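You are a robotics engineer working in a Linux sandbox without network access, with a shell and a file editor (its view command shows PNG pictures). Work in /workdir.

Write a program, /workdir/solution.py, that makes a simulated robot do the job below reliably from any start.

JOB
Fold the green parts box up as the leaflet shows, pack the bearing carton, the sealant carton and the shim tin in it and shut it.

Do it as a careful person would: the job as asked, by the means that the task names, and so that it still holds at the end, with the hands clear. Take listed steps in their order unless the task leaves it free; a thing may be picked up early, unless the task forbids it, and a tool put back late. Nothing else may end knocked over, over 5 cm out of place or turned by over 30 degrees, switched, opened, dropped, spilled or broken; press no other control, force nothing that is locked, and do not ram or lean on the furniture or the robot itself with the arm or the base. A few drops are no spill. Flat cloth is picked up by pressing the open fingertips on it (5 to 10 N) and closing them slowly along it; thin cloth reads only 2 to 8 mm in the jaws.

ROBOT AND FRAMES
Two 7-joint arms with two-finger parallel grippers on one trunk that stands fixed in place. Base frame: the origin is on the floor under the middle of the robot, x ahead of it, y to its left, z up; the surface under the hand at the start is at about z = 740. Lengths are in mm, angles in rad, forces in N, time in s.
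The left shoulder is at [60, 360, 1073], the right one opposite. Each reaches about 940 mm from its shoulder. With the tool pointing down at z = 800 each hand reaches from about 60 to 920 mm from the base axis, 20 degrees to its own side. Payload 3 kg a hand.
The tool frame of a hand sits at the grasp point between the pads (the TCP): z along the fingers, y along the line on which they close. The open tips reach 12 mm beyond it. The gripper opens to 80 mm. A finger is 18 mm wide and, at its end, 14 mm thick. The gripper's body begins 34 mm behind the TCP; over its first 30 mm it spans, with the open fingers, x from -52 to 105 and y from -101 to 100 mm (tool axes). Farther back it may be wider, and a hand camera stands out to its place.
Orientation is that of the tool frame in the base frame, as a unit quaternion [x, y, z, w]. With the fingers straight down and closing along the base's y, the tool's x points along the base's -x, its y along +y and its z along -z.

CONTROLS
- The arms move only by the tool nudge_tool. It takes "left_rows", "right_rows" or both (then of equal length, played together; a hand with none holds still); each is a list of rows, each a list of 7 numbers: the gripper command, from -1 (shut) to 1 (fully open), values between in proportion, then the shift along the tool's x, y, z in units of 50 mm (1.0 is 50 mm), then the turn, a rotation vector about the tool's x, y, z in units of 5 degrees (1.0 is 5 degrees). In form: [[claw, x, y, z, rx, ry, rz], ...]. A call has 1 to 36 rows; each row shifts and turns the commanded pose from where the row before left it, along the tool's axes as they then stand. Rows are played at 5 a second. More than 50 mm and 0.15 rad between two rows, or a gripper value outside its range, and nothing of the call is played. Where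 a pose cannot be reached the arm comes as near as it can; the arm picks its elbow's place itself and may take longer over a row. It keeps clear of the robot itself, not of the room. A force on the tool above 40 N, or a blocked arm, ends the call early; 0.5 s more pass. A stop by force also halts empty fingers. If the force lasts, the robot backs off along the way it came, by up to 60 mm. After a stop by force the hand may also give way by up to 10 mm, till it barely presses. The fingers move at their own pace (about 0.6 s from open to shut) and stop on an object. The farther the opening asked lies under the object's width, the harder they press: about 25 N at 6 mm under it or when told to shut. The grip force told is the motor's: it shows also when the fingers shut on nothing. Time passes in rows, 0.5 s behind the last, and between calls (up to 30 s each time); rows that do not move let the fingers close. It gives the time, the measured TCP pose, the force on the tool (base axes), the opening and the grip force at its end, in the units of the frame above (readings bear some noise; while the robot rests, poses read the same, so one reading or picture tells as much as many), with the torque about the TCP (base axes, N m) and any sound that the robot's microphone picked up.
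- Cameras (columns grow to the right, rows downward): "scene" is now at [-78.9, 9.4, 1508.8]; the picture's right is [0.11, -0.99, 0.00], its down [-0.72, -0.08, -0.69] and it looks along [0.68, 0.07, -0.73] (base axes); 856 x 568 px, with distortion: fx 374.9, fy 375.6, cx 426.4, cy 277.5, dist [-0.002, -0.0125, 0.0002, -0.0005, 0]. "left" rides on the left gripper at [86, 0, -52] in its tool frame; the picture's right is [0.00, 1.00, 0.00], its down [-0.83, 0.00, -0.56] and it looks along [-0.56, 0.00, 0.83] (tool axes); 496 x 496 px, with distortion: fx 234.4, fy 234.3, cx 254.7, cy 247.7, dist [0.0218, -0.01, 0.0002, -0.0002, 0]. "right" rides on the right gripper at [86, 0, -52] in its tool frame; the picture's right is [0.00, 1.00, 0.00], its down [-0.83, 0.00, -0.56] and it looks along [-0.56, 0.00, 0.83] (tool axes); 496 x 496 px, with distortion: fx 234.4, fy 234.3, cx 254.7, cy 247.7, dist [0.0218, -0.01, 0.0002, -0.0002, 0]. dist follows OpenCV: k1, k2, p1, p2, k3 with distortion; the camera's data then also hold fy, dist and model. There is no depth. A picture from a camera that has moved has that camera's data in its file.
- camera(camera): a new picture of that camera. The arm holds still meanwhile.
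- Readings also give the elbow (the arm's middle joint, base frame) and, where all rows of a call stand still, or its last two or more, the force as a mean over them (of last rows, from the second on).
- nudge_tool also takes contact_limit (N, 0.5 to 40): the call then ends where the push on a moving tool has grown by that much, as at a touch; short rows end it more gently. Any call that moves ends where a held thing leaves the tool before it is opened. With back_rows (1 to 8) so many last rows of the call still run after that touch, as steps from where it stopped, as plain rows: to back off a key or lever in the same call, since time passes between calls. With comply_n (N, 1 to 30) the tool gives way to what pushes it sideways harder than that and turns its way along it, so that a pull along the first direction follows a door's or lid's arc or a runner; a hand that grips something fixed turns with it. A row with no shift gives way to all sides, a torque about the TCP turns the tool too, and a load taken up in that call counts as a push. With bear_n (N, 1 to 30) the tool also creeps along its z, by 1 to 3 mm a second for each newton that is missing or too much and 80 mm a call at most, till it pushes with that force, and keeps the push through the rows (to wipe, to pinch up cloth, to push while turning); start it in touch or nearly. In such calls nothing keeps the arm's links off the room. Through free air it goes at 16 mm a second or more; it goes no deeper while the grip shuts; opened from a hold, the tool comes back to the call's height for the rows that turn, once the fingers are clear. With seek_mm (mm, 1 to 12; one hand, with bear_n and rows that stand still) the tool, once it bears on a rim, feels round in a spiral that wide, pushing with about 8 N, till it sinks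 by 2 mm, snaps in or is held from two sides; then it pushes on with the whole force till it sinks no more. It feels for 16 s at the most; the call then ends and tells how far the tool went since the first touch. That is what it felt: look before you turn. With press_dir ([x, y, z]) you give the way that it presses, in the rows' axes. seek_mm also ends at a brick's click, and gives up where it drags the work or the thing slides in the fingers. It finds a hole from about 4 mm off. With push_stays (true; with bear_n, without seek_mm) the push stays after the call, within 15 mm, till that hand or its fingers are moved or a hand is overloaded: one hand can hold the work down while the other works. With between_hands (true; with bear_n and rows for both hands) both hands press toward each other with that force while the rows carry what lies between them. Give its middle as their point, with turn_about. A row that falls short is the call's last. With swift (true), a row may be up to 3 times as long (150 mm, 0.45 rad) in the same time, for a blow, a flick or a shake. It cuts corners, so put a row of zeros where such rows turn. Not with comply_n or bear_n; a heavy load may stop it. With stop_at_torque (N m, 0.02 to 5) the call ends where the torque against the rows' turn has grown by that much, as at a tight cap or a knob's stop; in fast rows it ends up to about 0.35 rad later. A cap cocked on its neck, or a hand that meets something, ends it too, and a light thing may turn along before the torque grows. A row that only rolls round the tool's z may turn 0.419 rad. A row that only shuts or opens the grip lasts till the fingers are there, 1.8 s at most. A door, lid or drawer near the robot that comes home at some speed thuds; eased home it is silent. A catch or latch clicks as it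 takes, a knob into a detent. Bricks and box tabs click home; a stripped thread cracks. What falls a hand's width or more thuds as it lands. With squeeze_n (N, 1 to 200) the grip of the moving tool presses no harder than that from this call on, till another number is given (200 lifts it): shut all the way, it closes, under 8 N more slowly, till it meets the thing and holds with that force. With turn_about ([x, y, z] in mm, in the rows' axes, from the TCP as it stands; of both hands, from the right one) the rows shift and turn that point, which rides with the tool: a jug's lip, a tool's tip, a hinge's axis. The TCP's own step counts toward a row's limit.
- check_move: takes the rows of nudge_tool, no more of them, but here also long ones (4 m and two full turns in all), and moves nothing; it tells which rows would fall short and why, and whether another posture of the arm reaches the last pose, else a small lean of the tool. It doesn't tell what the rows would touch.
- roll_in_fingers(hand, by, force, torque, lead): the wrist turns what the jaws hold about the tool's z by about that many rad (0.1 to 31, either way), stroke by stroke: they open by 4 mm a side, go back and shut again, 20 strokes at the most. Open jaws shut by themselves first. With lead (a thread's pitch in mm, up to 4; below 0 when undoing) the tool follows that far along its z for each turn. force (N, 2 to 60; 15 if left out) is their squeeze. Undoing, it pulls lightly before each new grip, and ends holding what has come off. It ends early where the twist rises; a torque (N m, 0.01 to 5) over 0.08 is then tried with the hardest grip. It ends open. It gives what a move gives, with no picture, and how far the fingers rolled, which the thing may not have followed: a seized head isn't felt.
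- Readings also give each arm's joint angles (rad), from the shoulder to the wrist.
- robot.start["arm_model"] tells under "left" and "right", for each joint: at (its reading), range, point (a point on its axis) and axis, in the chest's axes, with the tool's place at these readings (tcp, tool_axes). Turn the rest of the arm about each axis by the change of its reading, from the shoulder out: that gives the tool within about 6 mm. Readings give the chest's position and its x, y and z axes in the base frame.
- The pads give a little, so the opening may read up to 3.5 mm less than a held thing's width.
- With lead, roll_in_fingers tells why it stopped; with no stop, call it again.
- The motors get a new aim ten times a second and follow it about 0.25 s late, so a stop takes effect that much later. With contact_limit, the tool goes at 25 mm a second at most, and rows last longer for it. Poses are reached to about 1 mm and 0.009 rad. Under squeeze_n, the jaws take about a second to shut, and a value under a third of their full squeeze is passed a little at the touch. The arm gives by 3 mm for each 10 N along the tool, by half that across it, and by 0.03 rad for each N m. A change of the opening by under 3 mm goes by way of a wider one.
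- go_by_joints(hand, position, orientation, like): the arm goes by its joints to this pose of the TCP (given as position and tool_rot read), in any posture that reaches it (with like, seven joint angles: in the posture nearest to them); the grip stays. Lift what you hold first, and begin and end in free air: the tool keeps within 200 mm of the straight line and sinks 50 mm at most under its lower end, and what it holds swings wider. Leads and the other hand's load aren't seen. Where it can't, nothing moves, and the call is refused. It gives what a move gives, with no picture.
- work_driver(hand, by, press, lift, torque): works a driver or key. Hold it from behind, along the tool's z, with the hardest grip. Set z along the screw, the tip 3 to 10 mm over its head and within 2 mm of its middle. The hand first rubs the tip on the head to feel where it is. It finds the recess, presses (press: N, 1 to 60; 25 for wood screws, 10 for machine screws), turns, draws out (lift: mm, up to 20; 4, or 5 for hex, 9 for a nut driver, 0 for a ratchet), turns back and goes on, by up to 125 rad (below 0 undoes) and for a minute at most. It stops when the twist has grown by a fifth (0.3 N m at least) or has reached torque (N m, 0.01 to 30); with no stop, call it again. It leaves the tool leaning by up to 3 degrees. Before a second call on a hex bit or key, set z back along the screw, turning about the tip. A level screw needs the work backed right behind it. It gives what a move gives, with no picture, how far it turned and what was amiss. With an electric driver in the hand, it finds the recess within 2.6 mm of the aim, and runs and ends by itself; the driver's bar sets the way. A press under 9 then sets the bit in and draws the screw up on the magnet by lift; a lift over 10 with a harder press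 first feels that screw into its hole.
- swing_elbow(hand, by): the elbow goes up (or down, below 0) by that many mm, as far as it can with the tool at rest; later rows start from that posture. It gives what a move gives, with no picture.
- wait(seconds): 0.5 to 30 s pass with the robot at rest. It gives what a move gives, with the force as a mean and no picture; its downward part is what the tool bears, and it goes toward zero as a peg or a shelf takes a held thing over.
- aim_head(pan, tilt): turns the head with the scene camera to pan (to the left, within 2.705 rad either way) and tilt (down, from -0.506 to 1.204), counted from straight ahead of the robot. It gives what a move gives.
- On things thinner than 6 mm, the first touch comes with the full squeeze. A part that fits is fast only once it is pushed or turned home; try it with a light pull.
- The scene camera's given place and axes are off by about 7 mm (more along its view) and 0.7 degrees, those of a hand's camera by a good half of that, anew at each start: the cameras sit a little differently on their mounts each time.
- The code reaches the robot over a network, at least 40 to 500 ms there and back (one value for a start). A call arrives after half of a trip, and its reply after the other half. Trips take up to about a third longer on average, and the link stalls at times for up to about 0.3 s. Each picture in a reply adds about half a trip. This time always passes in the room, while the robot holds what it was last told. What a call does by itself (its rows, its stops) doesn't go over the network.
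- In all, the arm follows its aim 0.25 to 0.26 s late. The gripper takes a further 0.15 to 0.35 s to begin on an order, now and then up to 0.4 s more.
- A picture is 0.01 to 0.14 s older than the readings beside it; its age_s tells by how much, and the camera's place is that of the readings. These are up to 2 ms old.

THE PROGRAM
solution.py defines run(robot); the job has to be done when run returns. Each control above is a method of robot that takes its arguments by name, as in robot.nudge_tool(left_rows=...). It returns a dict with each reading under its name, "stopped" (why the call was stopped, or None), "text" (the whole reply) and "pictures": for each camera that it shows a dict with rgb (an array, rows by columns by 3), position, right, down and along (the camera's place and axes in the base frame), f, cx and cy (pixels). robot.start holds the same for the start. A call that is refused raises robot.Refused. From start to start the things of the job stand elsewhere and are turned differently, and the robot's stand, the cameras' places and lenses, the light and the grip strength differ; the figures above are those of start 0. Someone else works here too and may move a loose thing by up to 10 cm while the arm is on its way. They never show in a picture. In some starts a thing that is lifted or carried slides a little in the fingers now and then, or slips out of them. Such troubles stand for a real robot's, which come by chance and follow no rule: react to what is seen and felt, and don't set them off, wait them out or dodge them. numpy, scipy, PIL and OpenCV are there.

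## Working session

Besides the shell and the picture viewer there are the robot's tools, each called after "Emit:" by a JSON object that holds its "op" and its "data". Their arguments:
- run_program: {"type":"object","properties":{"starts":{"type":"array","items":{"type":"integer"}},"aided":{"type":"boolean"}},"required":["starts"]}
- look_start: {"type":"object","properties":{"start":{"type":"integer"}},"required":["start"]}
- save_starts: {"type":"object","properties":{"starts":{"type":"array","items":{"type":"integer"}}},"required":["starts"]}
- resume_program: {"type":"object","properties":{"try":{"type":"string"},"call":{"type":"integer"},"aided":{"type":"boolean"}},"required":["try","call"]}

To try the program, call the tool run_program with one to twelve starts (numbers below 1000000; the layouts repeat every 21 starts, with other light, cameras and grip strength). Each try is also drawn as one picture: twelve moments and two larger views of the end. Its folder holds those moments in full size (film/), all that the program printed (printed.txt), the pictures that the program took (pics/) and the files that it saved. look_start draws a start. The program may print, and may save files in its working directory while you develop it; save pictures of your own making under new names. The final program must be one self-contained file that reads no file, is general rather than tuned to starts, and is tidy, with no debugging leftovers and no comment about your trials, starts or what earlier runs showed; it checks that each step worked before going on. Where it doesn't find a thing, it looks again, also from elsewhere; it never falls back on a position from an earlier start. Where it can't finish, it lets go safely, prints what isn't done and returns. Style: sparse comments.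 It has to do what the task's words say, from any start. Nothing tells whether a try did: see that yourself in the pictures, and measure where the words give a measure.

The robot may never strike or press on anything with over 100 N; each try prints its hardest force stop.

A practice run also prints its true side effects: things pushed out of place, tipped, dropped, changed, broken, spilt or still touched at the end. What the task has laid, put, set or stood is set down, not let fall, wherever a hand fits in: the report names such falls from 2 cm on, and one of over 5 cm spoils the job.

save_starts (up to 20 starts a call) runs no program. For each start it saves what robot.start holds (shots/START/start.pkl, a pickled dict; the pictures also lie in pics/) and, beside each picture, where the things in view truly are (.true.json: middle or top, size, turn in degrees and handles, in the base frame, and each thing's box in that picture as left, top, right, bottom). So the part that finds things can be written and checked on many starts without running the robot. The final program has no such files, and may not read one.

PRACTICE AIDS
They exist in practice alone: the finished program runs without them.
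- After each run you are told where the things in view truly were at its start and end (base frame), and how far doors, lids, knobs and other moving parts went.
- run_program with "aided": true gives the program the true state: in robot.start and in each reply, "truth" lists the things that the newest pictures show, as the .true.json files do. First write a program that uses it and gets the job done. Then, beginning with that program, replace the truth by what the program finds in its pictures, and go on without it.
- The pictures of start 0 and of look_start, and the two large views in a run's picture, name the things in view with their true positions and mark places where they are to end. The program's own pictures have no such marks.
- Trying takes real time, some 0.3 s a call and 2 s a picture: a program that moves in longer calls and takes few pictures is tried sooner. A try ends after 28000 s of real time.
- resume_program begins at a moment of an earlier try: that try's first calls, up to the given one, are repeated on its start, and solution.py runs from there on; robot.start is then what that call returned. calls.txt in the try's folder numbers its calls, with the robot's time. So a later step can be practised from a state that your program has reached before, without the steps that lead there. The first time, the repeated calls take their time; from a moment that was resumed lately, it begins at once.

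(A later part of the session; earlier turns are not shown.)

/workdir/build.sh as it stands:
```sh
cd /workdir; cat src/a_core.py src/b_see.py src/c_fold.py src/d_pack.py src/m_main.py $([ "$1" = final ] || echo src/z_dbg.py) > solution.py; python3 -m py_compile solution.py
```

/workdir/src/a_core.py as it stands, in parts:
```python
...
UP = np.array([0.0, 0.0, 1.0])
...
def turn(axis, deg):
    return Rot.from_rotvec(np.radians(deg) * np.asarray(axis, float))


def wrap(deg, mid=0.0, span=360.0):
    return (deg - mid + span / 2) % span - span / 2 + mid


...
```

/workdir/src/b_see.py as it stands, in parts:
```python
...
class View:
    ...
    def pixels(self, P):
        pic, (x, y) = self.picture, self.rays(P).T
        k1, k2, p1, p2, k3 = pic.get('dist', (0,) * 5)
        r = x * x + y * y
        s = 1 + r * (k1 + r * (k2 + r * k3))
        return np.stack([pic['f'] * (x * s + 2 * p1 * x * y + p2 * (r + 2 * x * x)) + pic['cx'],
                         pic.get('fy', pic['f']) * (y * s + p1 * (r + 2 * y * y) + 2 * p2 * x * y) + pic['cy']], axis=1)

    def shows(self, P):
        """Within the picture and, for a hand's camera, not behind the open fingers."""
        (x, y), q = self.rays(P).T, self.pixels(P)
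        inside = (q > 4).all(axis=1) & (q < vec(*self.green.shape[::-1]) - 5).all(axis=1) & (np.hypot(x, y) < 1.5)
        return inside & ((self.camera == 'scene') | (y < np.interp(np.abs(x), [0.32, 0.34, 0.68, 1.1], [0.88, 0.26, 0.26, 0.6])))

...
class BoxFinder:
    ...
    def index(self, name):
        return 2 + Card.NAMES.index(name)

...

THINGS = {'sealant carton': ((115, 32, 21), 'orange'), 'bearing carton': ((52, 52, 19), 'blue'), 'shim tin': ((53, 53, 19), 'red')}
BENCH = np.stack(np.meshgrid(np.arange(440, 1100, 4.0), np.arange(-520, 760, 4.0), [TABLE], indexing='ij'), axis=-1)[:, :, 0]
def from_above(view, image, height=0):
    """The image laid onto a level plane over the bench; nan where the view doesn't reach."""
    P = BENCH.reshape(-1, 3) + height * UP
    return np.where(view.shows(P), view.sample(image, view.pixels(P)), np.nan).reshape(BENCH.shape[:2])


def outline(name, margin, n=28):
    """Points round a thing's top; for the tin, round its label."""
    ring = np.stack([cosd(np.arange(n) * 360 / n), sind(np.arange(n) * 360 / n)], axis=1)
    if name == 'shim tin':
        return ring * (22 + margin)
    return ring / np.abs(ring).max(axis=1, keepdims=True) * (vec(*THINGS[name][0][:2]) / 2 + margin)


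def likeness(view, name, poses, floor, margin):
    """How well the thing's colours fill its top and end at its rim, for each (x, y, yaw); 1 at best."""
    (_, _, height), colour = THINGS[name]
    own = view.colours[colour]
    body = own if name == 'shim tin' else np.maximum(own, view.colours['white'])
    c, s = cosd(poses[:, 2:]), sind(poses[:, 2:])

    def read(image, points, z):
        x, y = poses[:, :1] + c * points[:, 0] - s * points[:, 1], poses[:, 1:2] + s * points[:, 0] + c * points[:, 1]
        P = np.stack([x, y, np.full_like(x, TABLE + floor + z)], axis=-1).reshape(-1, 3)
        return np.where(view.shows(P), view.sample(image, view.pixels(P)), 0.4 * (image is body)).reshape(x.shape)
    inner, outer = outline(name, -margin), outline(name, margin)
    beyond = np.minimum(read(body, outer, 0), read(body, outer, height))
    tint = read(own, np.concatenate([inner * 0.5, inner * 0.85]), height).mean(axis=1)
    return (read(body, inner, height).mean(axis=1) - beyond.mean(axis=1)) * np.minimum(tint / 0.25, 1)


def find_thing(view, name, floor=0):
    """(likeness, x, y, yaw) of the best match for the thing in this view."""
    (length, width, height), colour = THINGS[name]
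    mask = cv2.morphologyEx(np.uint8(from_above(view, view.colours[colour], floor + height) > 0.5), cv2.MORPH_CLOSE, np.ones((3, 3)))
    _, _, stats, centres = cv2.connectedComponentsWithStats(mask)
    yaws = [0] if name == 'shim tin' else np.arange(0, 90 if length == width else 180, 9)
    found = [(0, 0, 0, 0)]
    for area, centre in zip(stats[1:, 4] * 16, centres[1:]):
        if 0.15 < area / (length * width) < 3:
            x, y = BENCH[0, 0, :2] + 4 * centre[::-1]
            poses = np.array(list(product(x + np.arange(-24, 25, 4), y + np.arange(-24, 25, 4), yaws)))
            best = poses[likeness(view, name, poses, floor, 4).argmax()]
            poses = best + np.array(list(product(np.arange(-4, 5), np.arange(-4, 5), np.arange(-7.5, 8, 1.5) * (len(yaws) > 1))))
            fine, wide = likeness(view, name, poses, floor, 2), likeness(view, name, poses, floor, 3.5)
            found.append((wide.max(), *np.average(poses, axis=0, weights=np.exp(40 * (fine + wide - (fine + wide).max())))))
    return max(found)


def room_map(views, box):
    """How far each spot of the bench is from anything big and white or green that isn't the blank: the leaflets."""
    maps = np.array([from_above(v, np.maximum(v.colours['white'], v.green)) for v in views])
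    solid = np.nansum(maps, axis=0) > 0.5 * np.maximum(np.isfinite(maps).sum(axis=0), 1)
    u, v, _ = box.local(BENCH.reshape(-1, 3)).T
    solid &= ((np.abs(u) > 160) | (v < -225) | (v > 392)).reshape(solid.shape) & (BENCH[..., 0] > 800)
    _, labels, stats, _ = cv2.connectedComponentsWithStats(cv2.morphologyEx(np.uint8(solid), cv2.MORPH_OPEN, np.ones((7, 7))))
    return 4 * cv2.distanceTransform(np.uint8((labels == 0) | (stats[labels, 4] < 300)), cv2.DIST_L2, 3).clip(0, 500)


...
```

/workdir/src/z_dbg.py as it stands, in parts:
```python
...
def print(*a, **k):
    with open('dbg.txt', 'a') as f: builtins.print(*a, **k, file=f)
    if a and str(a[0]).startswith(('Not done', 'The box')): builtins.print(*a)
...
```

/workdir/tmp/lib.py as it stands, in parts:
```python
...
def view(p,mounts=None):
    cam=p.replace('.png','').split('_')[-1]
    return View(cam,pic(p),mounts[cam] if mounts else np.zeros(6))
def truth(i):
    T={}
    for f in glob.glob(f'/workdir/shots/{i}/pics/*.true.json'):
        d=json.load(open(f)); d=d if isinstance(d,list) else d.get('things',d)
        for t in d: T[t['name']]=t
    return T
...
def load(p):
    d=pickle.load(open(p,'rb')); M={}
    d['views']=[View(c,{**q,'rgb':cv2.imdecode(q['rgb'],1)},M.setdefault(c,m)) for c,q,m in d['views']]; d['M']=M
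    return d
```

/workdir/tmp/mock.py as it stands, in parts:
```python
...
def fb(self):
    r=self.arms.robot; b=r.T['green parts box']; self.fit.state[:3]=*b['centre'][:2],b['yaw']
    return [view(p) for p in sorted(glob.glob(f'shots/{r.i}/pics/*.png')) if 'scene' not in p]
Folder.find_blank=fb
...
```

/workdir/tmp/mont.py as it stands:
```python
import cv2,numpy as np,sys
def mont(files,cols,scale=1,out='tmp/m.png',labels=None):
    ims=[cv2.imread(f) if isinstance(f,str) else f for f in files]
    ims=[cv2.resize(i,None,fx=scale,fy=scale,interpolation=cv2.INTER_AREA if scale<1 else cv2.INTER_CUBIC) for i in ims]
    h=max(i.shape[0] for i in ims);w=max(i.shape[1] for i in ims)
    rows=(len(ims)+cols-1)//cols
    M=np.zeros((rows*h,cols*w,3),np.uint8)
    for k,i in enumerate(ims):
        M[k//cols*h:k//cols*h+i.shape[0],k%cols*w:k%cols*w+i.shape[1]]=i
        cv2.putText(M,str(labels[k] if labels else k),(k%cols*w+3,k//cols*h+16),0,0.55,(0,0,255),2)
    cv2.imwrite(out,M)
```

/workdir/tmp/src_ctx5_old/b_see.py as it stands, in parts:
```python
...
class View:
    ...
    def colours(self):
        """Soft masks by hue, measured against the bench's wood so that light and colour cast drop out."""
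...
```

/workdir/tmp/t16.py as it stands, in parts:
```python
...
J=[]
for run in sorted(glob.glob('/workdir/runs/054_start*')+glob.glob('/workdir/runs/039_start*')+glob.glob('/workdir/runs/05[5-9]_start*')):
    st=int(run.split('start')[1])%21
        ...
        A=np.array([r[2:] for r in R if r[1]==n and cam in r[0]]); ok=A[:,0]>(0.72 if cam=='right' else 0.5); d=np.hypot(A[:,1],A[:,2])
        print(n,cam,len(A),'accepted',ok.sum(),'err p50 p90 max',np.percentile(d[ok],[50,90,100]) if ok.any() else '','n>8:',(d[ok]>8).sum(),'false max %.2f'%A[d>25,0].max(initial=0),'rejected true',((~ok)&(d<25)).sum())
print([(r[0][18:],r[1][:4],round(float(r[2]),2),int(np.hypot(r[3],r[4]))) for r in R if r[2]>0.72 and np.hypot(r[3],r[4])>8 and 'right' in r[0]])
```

View /workdir/tmp/m.png

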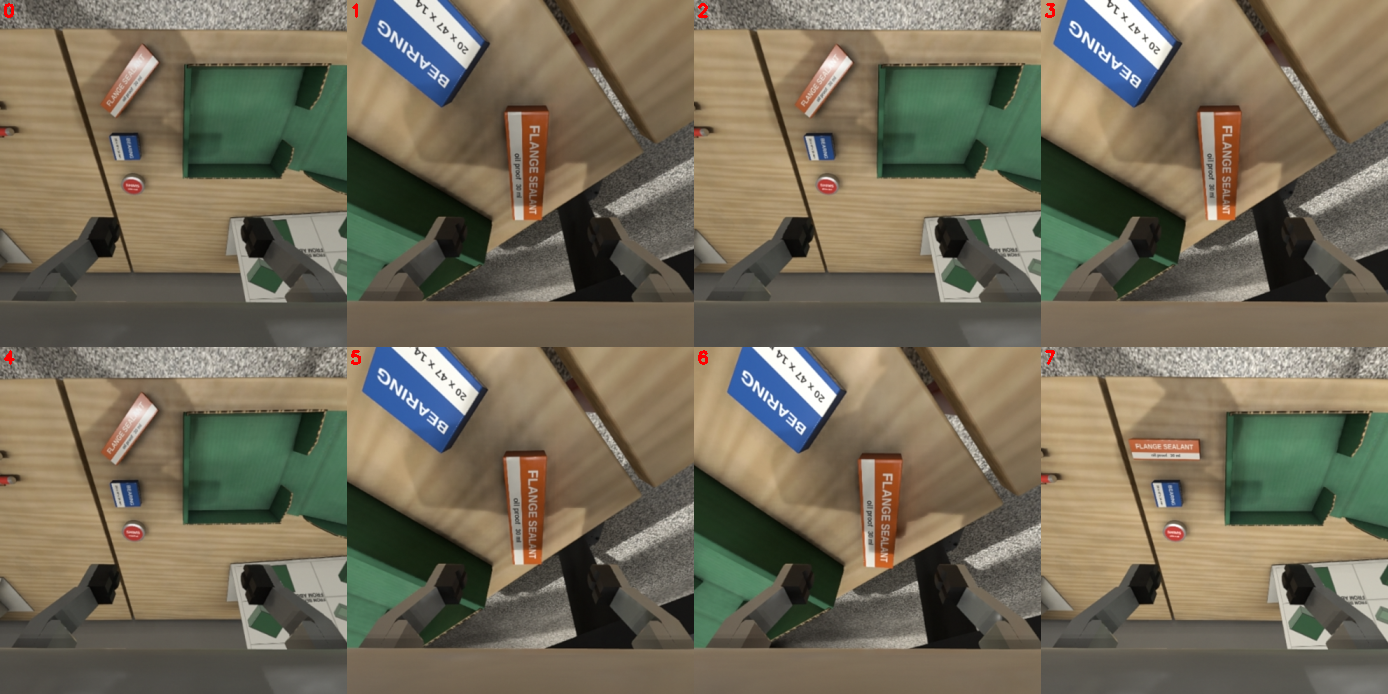

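```bash
cd /workdir && cut -c1-140 runs/056_start33/dbg.txt | grep -v "lean " | head -40; grep -n "camera" runs/056_start33/calls.txt | sed -n 8,30p | cut -c1-60 | tr '\n' ';'
```

```text
t15 L1 q0.97 [747.4 283.9  -4.7] err [0.4 0.9 0.3] 
  mounts [1.53, 0.62, 5.29, 0.19, -0.35, 0.23] [-0.14, 5.08, 0.34, 0.55, -0.05, 0.13]
  brought True [ 696.  -246.   760.5]
  brought True [ 612.  -234.   760.5]
  unseen sealant carton 0.49 [610.0, -233.0, 750.0]
  unseen sealant carton 0.67 [610.0, -233.0, 750.0]
  unseen sealant carton 0.50 [610.0, -233.0, 750.0]
  unseen sealant carton 0.58 [610.0, -233.0, 750.0]
  brought True [ 787.8 -250.2  760.5]
  unseen sealant carton 0.50 [610.0, -233.0, 750.0]
t161 L2 q0.98 [747.4 283.7  -4.8] err [0.4 0.7 0.2] 
  MISS [('place_blank', 741), ('achieve', 646), ('carry', 731), ('fly', 211)]
t176 L3 q0.99 [747.5 283.9  -4.8] err [0.5 0.9 0.2] 
t195 L4 q0.98 [639.6 130.8  -2.2] err [-0.4 -0.2 -0.2] 
t261 L5 q0.96 [640.8 129.7   1.1] err [0.8 0.7 0.1] LS=86/86
t326 L6 q0.93 [638.2 130.7   2.6] err [ 0.2  0.7 -0.4] RS=87/87
t384 L7 q0.93 [638.3 130.7   2.5] err [ 0.3  0.7 -0.5] LBE=81/84 RBE=81/84
t446 L8 q0.91 [639.2 131.1   2.7] err [ 0.2  0.1 -0.3] LFE=81/82 RFE=83/83
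t495 L9 q0.93 [639.8 131.6   2.7] err [-0.2  0.6 -0.3] FW=12/11 IW=1/7
t533 L10 q0.92 [640.2 131.5   2.7] err [ 0.2  0.5 -0.3] FW=37/38
t662 L12 q0.92 [640.6 -34.8  -3.2] err [ 0.6  0.2 -0.2] 
t725 L13 q0.91 [647.1 -35.6  -1.6] err [ 0.1  0.4 -0.6] LLW=7/7
t788 L14 q0.87 [669.  -39.5   3.1] err [0.  0.5 0.1] LLW=89/89
t810 L15 q0.88 [640.  -34.4  -2.8] err [-0.   0.6  0.2] WT=89/84
t872 L16 q0.88 [647.3 -34.1  -0.4] err [ 0.3 -0.1 -0.4] WT=89/84 RLW=90/90
t926 L17 q0.88 [646.2 -33.8  -0.4] err [ 0.2  0.2 -0.4] WT=89/84 LF=65/65
t975 L18 q0.88 [647.4 -31.6  -0.2] err [ 0.4  1.4 -0.2] WT=89/84 IW=91/95 BW=35/34 L=0/1 LF=45/45
  unseen sealant carton 0.49 [610.0, -233.0, 750.0]
  brought True [687.4 -31.7 763.5]
  brought True [618.5  -1.5 763.5]
  brought True [618.2 -67.5 763.5]
t1092 L19 q0.85 [647.3 -31.6  -0.2] err [ 0.3  1.4 -0.2] WT=89/84 IW=91/95
  MISS [('shut', 1006), ('achieve', 646), ('shut_lid', 987), ('fly', 211)]
t1113 L20 q0.87 [647.3 -31.6  -0.2] err [ 0.3  1.4 -0.2] WT=89/84 IW=91/95 BW=35/34 L=0/1
t1182 L21 q0.90 [647.9 -33.7  -0.3] err [ 0.9  1.3 -0.3] WT=89/84 IW=91/95 BW=89/88 L=90/92
The box is folded, packed and shut.
11:11 15.3 s camera;12:12 15.8 s camera;15:15 33.6 s camera;17:17 39.0 s camera;32:32 62.8 s camera;34:34 68.3 s camera;49:49 94.7 s camera;51:51 100.3 s camera;53:53 105.9 s camera;55:55 112.4 s camera;57:57 116.8 s camera;59:59 120.9 s camera;74:74 147.4 s camera;76:76 151.0 s camera;79:79 161.4 s camera;80:80 161.8 s camera;87:87 175.9 s camera;88:88 176.3 s camera;97:97 195.5 s camera;98:98 195.8 s camera;120:120 261.2 s camera;121:121 261.6 s camera;143:143 325.8 s camera;
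```

```bash
cd /workdir && python3 - <<'EOF'
import sys,glob,os; sys.path.insert(0,'tmp')
from mont import mont
fs=sorted(glob.glob('runs/056_start33/pics/*_right.png'))
print([os.path.basename(f)[:3] for f in fs])
g=sorted(glob.glob('runs/056_start35/pics/*_right.png')); h=sorted(glob.glob('runs/056_start38/pics/*_right.png'))
print([os.path.basename(f)[:3] for f in g][:14]); print([os.path.basename(f)[:3] for f in h][:20])
mont(fs[8:14]+g[4:6],4,0.75)
EOF
python3 - <<'EOF'
import json,numpy as np
np.set_printoptions(precision=2,suppress=True,linewidth=200)
for r in map(json.loads,open('/workdir/runs/056_start33/log.txt')):
    if 156<r['t']<177 or 1090<r['t']<1112:
        print('t%.0f'%r['t'],np.array(r['left_position']),np.array(r['left_joint angles']),np.array(r['right_position']),np.array(r['right_joint angles']),[l[:100] for l in r['text'].split('\n') if 'reach' in l or 'short' in l])
EOF
```

```text
['000', '003', '007', '010', '014', '019', '022', '041', '044', '063', '066', '069', '072', '074', '077', '095', '097', '102', '111', '123', '151', '178', '198', '219', '240', '257', '310', '322', '346', '371', '382', '406', '429', '448', '451', '453', '455', '469', '471', '484', '486', '500', '504', '513', '529']
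['000', '003', '007', '010', '014', '019', '021', '024', '043', '045', '048', '067', '072', '084']
['000', '003', '007', '010', '014', '019', '022', '041', '044', '063', '067', '070', '088', '091', '096', '108', '134', '160', '180', '196']
t158 [767.  517.2 959.4] [-0.42  0.67  0.27  1.4  -0.19  1.09 -1.78] [ 499.3 -128.7  999.3] [ 0.13 -0.07  0.35  2.34  0.04  0.86  0.46] []
t161 [767.1 517.7 960.1] [-0.42  0.67  0.27  1.4  -0.19  1.09 -1.78] [653.7 111.2 958.1] [ 0.36  0.86  0.5   1.15 -0.4   1.23 -0.65] []
t166 [824.5 672.7 765.2] [-0.54  1.29  0.26  0.87 -0.15  0.77 -2.06] [685.9  59.2 764.6] [ 0.39  1.01  0.28  1.4  -0.67  0.63 -0.45] []
t168 [821.2 670.1 767.2] [-0.55  1.26  0.26  0.93 -0.15  0.74 -2.05] [685.1  61.4 766.7] [ 0.4   1.01  0.27  1.39 -0.66  0.63 -0.46] []
t169 [820.  672.7 872.9] [-0.58  1.04  0.28  1.06 -0.14  0.83 -2.03] [685.   61.1 766.1] [ 0.4   1.01  0.27  1.4  -0.66  0.63 -0.46] []
t171 [820.8 672.4 873.6] [-0.58  1.04  0.28  1.05 -0.14  0.84 -2.03] [686.3  61.  874.1] [ 0.33  0.81  0.36  1.47 -0.61  0.77 -0.51] []
t173 [766.3 519.6 959.2] [-0.43  0.67  0.28  1.4  -0.19  1.09 -1.77] [686.5  60.9 874. ] [ 0.33  0.81  0.36  1.47 -0.61  0.77 -0.51] []
t176 [766.2 520.1 959. ] [-0.43  0.67  0.28  1.4  -0.19  1.09 -1.78] [659.3 109.5 960.9] [ 0.37  0.87  0.48  1.12 -0.38  1.24 -0.66] []
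t1090 [ 509.4  170.5 1028.2] [ 0.15 -0.13  0.24  2.33  0.04  0.94  0.37] [ 639.4 -138.   999.1] [-0.29  0.37  0.72  1.87 -0.28  1.01  0.55] []
t1092 [ 509.2  170.8 1028.3] [ 0.15 -0.13  0.24  2.33  0.04  0.94  0.37] [ 510.1 -139.9 1028. ] [-0.35 -0.13  0.79  2.29  0.11  0.94  0.37] []
t1098 [ 509.7  171.  1028.1] [ 0.15 -0.13  0.24  2.33  0.04  0.94  0.37] [ 645.5 -217.   851.3] [-0.64  0.67  0.81  2.08 -0.06  0.54 -1.47] []
t1101 [649.5 384.5 837. ] [-0.14  0.56 -0.04  1.93  0.8   0.96 -0.76] [ 645.4 -217.1  850.5] [-0.64  0.68  0.81  2.08 -0.06  0.54 -1.47] []
t1105 [645.6 381.1 832.1] [-0.15  0.56 -0.02  1.95  0.79  0.93 -0.76] [ 645.5 -217.1  850.4] [-0.64  0.68  0.81  2.08 -0.06  0.54 -1.47] []
t1106 [645.6 380.4 867.5] [-0.15  0.48 -0.03  1.97  0.76  0.98 -0.71] [ 645.7 -217.   850.3] [-0.64  0.68  0.81  2.08 -0.06  0.54 -1.47] []
t1107 [645.9 380.8 867.8] [-0.15  0.48 -0.03  1.97  0.77  0.98 -0.72] [ 645.  -215.2  870.9] [-0.66  0.64  0.85  2.08 -0.04  0.57 -1.46] []
t1110 [ 509.3  165.8 1028.5] [ 0.16 -0.13  0.24  2.33  0.04  0.93  0.38] [ 645.1 -214.4  870.7] [-0.66  0.64  0.85  2.08 -0.04  0.57 -1.46] []
```

View /workdir/tmp/m.png

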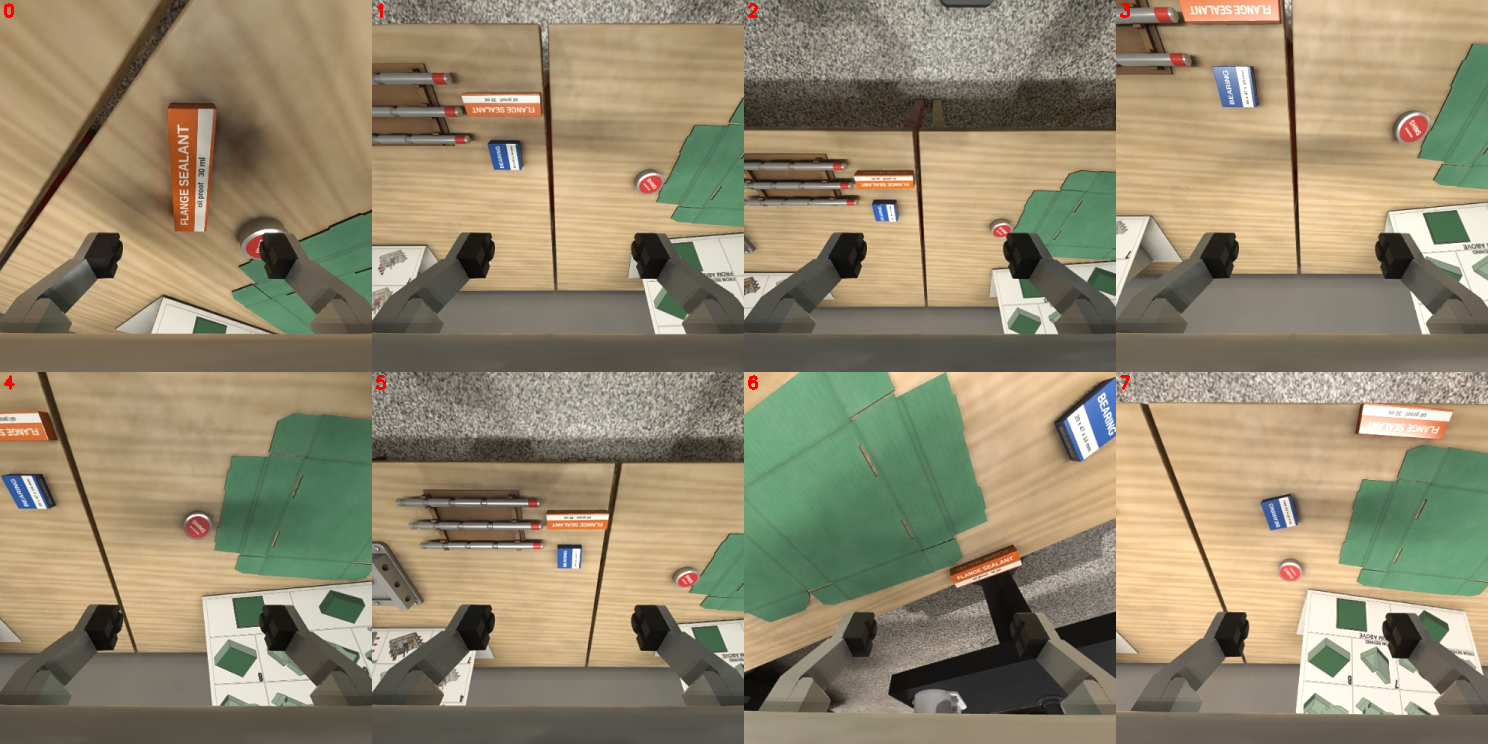

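```bash
cd /workdir/tmp && cat lib.py && cat > t17.py <<'EOF'
from lib import *
from mont import mont
ims=[]
for run,k in (('056_start33','063'),('056_start33','066'),('056_start35','019'),('056_start38','067')):
    d=load(f'/workdir/runs/{run}/look01.pkl'); M={**d['M'],'scene':np.zeros(6)}
    v=view(f'/workdir/runs/{run}/pics/{k}_right.png',M)
    o=np.nan_to_num(from_above(v,v.colours['orange'],21)); w=np.nan_to_num(from_above(v,v.colours['white'],21))
    im=np.uint8(255*np.dstack([w,w*0.6,o]))[:120,:180]; ims.append(im); print(run,k,np.round(find_thing(v,'sealant carton'),2))
mont(ims,2,4,'/workdir/tmp/m.png')
EOF
python3 t17.py
```

```text
import json,glob,sys,time,pickle
sys.path.insert(0,'/workdir/tmp')
from mont import mont
exec(''.join(open('/workdir/src/'+f).read() for f in ('a_core.py','b_see.py')))
np.set_printoptions(precision=1,suppress=True,linewidth=200)
def pic(p):
    p=p.replace('.png',''); c=json.load(open(p+'.json')); c['rgb']=cv2.imread(p+'.png')[...,::-1].copy(); return c
def view(p,mounts=None):
    cam=p.replace('.png','').split('_')[-1]
    return View(cam,pic(p),mounts[cam] if mounts else np.zeros(6))
def truth(i):
    T={}
    for f in glob.glob(f'/workdir/shots/{i}/pics/*.true.json'):
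        d=json.load(open(f)); d=d if isinstance(d,list) else d.get('things',d)
        for t in d: T[t['name']]=t
    return T
def draw(F,v,s=2,win=2):
    im=cv2.resize(v.picture['rgb'][...,::-1],None,fx=s,fy=s,interpolation=cv2.INTER_CUBIC)
    pick,q,n,off=F.match(F.state,v,win)
    for a,o in zip(q,off):
        cv2.circle(im,tuple(int(x) for x in (a+0.5)*s*16),22,(0,0,255) if not abs(o)<1.3 else (255,0,255) if abs(o)>0.6 else (0,255,255),-1,cv2.LINE_AA,4)
    return im
def load(p):
    d=pickle.load(open(p,'rb')); M={}
    d['views']=[View(c,{**q,'rgb':cv2.imdecode(q['rgb'],1)},M.setdefault(c,m)) for c,q,m in d['views']]; d['M']=M
    return d
056_start33 063 [   0.5  622.3 -362.6  147.6]
056_start33 066 [   0.7  609.1 -219.3   90.1]
056_start35 019 [  0.3 539.    9.8  86.9]
056_start38 067 [   0.7  608.3 -218.5   90.1]
```

View /workdir/tmp/m.png

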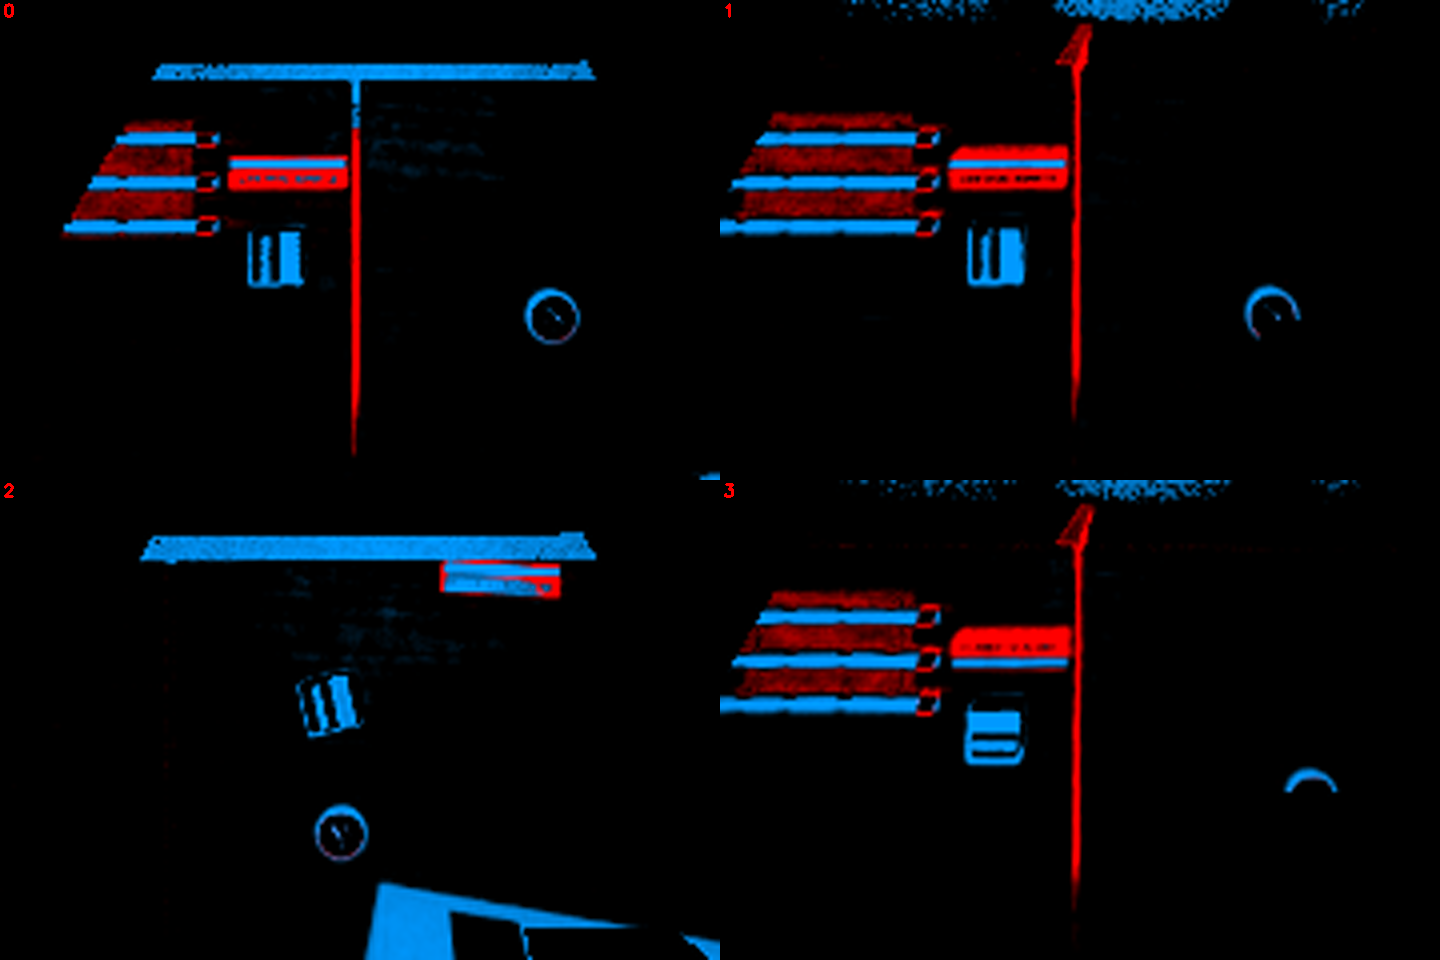

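```bash
cd /workdir && cp src/b_see.py tmp/b_old.py && python3 - <<'EOF'
p='src/b_see.py'; s=open(p).read()
old=s[s.index("def find_thing("):s.index("def room_map")]
new='''def find_thing(view, name, floor=0):
    """(likeness, x, y, yaw) of the best match for the thing in this view."""
    (length, width, height), colour = THINGS[name]
    tinted = cv2.blur(np.nan_to_num(from_above(view, view.colours[colour], floor + height)), (9, 9)) > 0.12
    yaws = [0] if name == 'shim tin' else np.arange(0, 90 if length == width else 180, 12)
    seeds = np.array([(x, y, yaw) for x, y, _ in BENCH[::2, ::2][tinted[::2, ::2]] for yaw in yaws])
    found = [(0, 0, 0, 0)]
    if len(seeds):
        scores = np.concatenate([likeness(view, name, part, floor, 5) for part in np.array_split(seeds, len(seeds) // 4000 + 1)])
        while len(found) < 4 and scores.max() > 0.3:
            best = seeds[scores.argmax()]
            scores[np.linalg.norm(seeds[:, :2] - best[:2], axis=1) < 40] = 0
            for shift, spin, margin in ((3, 3, 4), (1, 1.5, 2)):
                poses = best + np.array(list(product(range(-4, 5), range(-4, 5), range(-4, 5) if len(yaws) > 1 else [0]))) * (shift, shift, spin)
                fine, wide = likeness(view, name, poses, floor, margin), likeness(view, name, poses, floor, 3.5)
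                best = np.average(poses, axis=0, weights=np.exp(40 * (fine + wide - (fine + wide).max())))
            found.append((wide.max(), *best))
    return max(found)


'''
open(p,'w').write(s.replace(old,new))
EOF
cat > tmp/t18.py <<'EOF'
from lib import *
import os,re
from multiprocessing import Pool
new_find=find_thing
src=open('/workdir/tmp/b_old.py').read(); exec(src[src.index('def find_thing('):src.index('def room_map')].replace('def find_thing','def old_find'))
FN={'old':old_find,'new':new_find}
def job(a):
    p,M,T=a; v=view(p,M); out=[]
    for n in THINGS:
        if n not in T: continue
        vis=v.shows(np.array([[*T[n]['centre'][:2],750]])+turn(UP,T[n]['yaw']).apply(np.pad(outline(n,4),((0,0),(0,1))))).mean()
        for k in sys.argv[1:]:
            t=time.time(); r=FN[k](v,n); span={'s':180,'b':90}[n[0]]
            e=np.array(r[1:])-[*T[n]['centre'][:2],T[n]['yaw']]; e[2]=wrap(e[2],0,span)*(n!='shim tin')
            out.append((p,n,k,r[0],*e,vis,time.time()-t))
    return out
J=[]
for run in sorted(glob.glob('/workdir/runs/054_start*')+glob.glob('/workdir/runs/056_start*')):
    st=int(run.split('start')[1])%21
    T=truth(st); d=load(run+'/look01.pkl'); M={**d['M'],'scene':np.zeros(6)}
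    P=sorted(glob.glob(run+'/pics/*.png')); num=lambda p:int(os.path.basename(p)[:3])
    R=[p for p in P if 'right' in p]; L=[num(p) for p in P if 'left' in p]
    J+=[(p,M,T) for p in R[2:6] if num(p)<=20]+[(p,M,T) for p in P if 'scene' in p][:1]
    T2={}
    for k in range(5,10): T2.update({n:t for n,t in pickle.load(open(run+'/look%02d.pkl'%k,'rb'))['truth'].items() if n in THINGS})
    lone=[p for p in R if num(p)-1 not in L and num(p)>15]
    first=min(k for k in L if k>20)
    J+=[(p,M,T2) for p in [p for p in lone if num(p)<first][-1:]+[p for p in lone if num(p)>first][:1]+[p for p in R if num(p)>first][3:8:4]]
R=sum(Pool(2).map(job,J),[])
pickle.dump(R,open('/workdir/tmp/t18.pkl','wb'))
for k in sys.argv[1:]:
  for n in THINGS:
    for cam in ('right','scene'):
        A=np.array([r[3:] for r in R if r[1]==n and r[2]==k and cam in r[0]]); ok=A[:,0]>(0.72 if cam=='right' else 0.5); d=np.hypot(A[:,1],A[:,2])
        print(k,n[:4],cam,len(A),'acc',ok.sum(),'err',np.percentile(d[ok],[50,90,100]) if ok.any() else '','yaw',np.percentile(abs(A[ok,3]),[90,100]) if ok.any() else '','n>8:',(d[ok]>8).sum(),'false max %.2f'%A[d>25,0].max(initial=0),'missed visible',((~ok)&(A[:,4]>0.99)).sum(),'t %.1f %.1f'%(A[:,5].mean(),A[:,5].max()))
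  print([(r[0][18:-10],r[1][:4],round(float(r[3]),2),int(np.hypot(r[4],r[5])),round(float(r[7]),1)) for r in R if r[2]==k and 'right' in r[0] and (r[3]>0.72 and np.hypot(r[4],r[5])>8 or r[3]<=0.72 and r[7]>0.99)])
EOF
cd tmp && time python3 t18.py old new
```

```text
old seal right 160 acc 70 err [ 1.9  6.7 55.3] yaw [1.  5.8] n>8: 7 false max 0.91 missed visible 7 t 0.5 2.9
old seal scene 20 acc 20 err [ 11.9  26.4 352.3] yaw [ 9.6 13.8] n>8: 14 false max 0.85 missed visible 0 t 1.8 2.8
old bear right 160 acc 90 err [2.2 3.8 5.7] yaw [2.8 5.3] n>8: 0 false max 0.00 missed visible 0 t 0.2 1.0
old bear scene 20 acc 20 err [12.8 21.8 31.5] yaw [ 7.1 30.5] n>8: 16 false max 0.68 missed visible 0 t 0.4 1.1
old shim right 160 acc 89 err [1.8 2.9 4.2] yaw [0. 0.] n>8: 0 false max 0.00 missed visible 0 t 0.1 0.4
old shim scene 20 acc 19 err [11.1 19.3 20.2] yaw [0. 0.] n>8: 14 false max 0.00 missed visible 1 t 0.3 0.6
[('start2/pics/007', 'seal', 0.43, 9, 1.0), ('start2/pics/019', 'seal', 0.0, 578, 1.0), ('start4/pics/007', 'seal', 0.59, 3, 1.0), ('start4/pics/363', 'seal', 0.65, 0, 1.0), ('start6/pics/010', 'seal', 0.76, 12, 0.8), ('start6/pics/019', 'seal', 0.8, 17, 0.8), ('start6/pics/104', 'seal', 0.75, 29, 0.8), ('start6/pics/392', 'seal', 0.74, 18, 1.0), ('start24/pics/063', 'seal', 0.91, 55, 1.0), ('start33/pics/451', 'seal', 0.49, 128, 1.0), ('start35/pics/014', 'seal', 0.83, 14, 1.0), ('start35/pics/019', 'seal', 0.35, 28, 1.0), ('start38/pics/091', 'seal', 0.73, 15, 1.0), ('start38/pics/408', 'seal', 0.48, 128, 1.0)]
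new seal right 160 acc 73 err [ 1.9  5.  55.4] yaw [1.  4.5] n>8: 6 false max 0.91 missed visible 5 t 0.6 2.4
new seal scene 20 acc 20 err [ 12.8  27.4 352.2] yaw [12.9 36.4] n>8: 16 false max 0.84 missed visible 0 t 1.7 3.4
new bear right 160 acc 90 err [2.  3.8 5.7] yaw [2.2 4.3] n>8: 0 false max 0.00 missed visible 0 t 0.2 0.7
new bear scene 20 acc 20 err [12.9 21.7 31.7] yaw [ 5.7 26.2] n>8: 17 false max 0.68 missed visible 0 t 0.3 0.5
new shim right 160 acc 89 err [1.8 2.9 4.2] yaw [0. 0.] n>8: 0 false max 0.00 missed visible 0 t 0.1 0.2
new shim scene 20 acc 19 err [11.1 19.3 20.2] yaw [0. 0.] n>8: 14 false max 0.00 missed visible 1 t 0.1 0.3
[('start2/pics/007', 'seal', 0.57, 3, 1.0), ('start2/pics/019', 'seal', 0.4, 3, 1.0), ('start4/pics/007', 'seal', 0.59, 3, 1.0), ('start4/pics/363', 'seal', 0.64, 0, 1.0), ('start6/pics/010', 'seal', 0.76, 12, 0.8), ('start6/pics/019', 'seal', 0.79, 17, 0.8), ('start6/pics/104', 'seal', 0.75, 29, 0.8), ('start24/pics/063', 'seal', 0.91, 55, 1.0), ('start30/pics/014', 'seal', 0.78, 10, 0.8), ('start35/pics/014', 'seal', 0.77, 10, 1.0), ('start35/pics/019', 'seal', 0.59, 4, 1.0)]
real	3m20.079s
user	6m20.909s
sys	0m1.303s
```

```bash
cd /workdir/tmp && cat > t17.py <<'EOF'
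from lib import *
ims=[]
for run,k in (('054_start2','007'),('054_start2','019'),('054_start4','007'),('054_start4','363'),('054_start6','019'),('054_start6','104'),('056_start24','063'),('056_start35','019')):
    d=load(f'/workdir/runs/{run}/look01.pkl'); M={**d['M'],'scene':np.zeros(6)}
    v=view(f'/workdir/runs/{run}/pics/{k}_right.png',M)
    r=find_thing(v,'sealant carton'); P=np.array([[*r[1:3],761]])+turn(UP,r[3]).apply(np.pad(outline('sealant carton',0),((0,0),(0,1))))
    q=v.pixels(P); c=np.clip(q.mean(axis=0).astype(int),90,496-90)
    a=v.picture['rgb'][...,::-1].copy(); b=np.uint8(255*np.dstack([v.colours['white'],v.colours['white']*0.6,v.colours['orange']]))
    for x in q: cv2.circle(b,tuple(int(t) for t in x),1,(0,255,0),-1)
    ims+=[i[c[1]-90:c[1]+90,c[0]-90:c[0]+90] for i in (a,b)]
mont(ims,8,1,'/workdir/tmp/m.png')
EOF
python3 t17.py; grep take ../runs/056_start24/dbg.txt
```

```text
t46 take bear right [ 580.9 -162.2  760.5] lean [-0. -0.] 51.5
t78 take shim right [ 923.  -207.2  759.4] lean [-35.   0.] 51.9
t822 take seal right [ 578.6 -240.7  760.5] lean [-0. -0.] 31.4
t852 take bear right [ 743.1 -246.6  760.5] lean [-0. -0.] 51.6
t881 take shim right [ 828.4 -246.1  760.5] lean [-0. -0.] 52.1
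```

View /workdir/tmp/m.png

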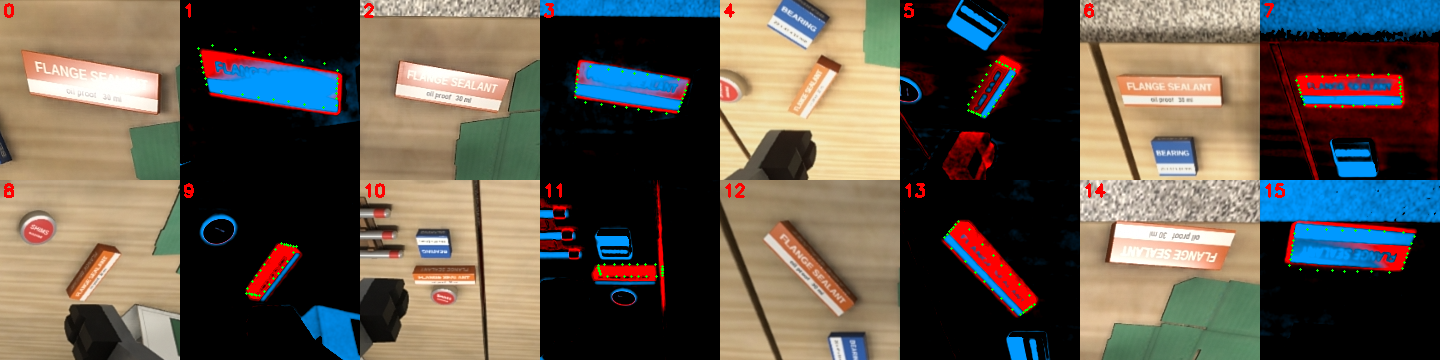

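```bash
cd /workdir && python3 - <<'EOF'
p='src/b_see.py'; s=open(p).read()
old=s[s.index("    tint = read(own,"):s.index("def find_thing(")]
new='''    filled = np.mean([read(body, inner, z) for z in ([height] if name == 'shim tin' else [height, height, 3])], axis=(0, 2))
    tint = read(own, np.concatenate([inner * 0.5, inner * 0.85]), height).mean(axis=1)
    return (filled - beyond.mean(axis=1)) * np.minimum(tint / 0.2, 1)


'''
open(p,'w').write(s.replace(old,new))
EOF
cd tmp && time python3 t18.py new
```

```text
new seal right 160 acc 70 err [ 1.6  3.  56.9] yaw [0.9 3.3] n>8: 1 false max 0.92 missed visible 6 t 0.6 3.3
new seal scene 20 acc 20 err [10.4 18.4 69.6] yaw [ 8.9 62.8] n>8: 14 false max 0.54 missed visible 0 t 1.7 2.8
new bear right 160 acc 90 err [3.2 5.  6.2] yaw [2.3 5.6] n>8: 0 false max 0.00 missed visible 0 t 0.2 0.5
new bear scene 20 acc 20 err [14.2 22.1 29.1] yaw [ 4.8 19.2] n>8: 17 false max 0.69 missed visible 0 t 0.3 0.4
new shim right 160 acc 89 err [1.8 2.9 4.2] yaw [0. 0.] n>8: 0 false max 0.00 missed visible 0 t 0.0 0.1
new shim scene 20 acc 19 err [11.1 19.3 20.2] yaw [0. 0.] n>8: 14 false max 0.00 missed visible 1 t 0.1 0.2
[('start2/pics/007', 'seal', 0.68, 2, 1.0), ('start2/pics/019', 'seal', 0.52, 4, 1.0), ('start4/pics/007', 'seal', 0.61, 2, 1.0), ('start4/pics/019', 'seal', 0.7, 4, 1.0), ('start4/pics/363', 'seal', 0.65, 0, 1.0), ('start24/pics/063', 'seal', 0.92, 56, 1.0), ('start35/pics/019', 'seal', 0.67, 2, 1.0)]
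real	1m40.406s
user	3m11.384s
sys	0m0.813s
```

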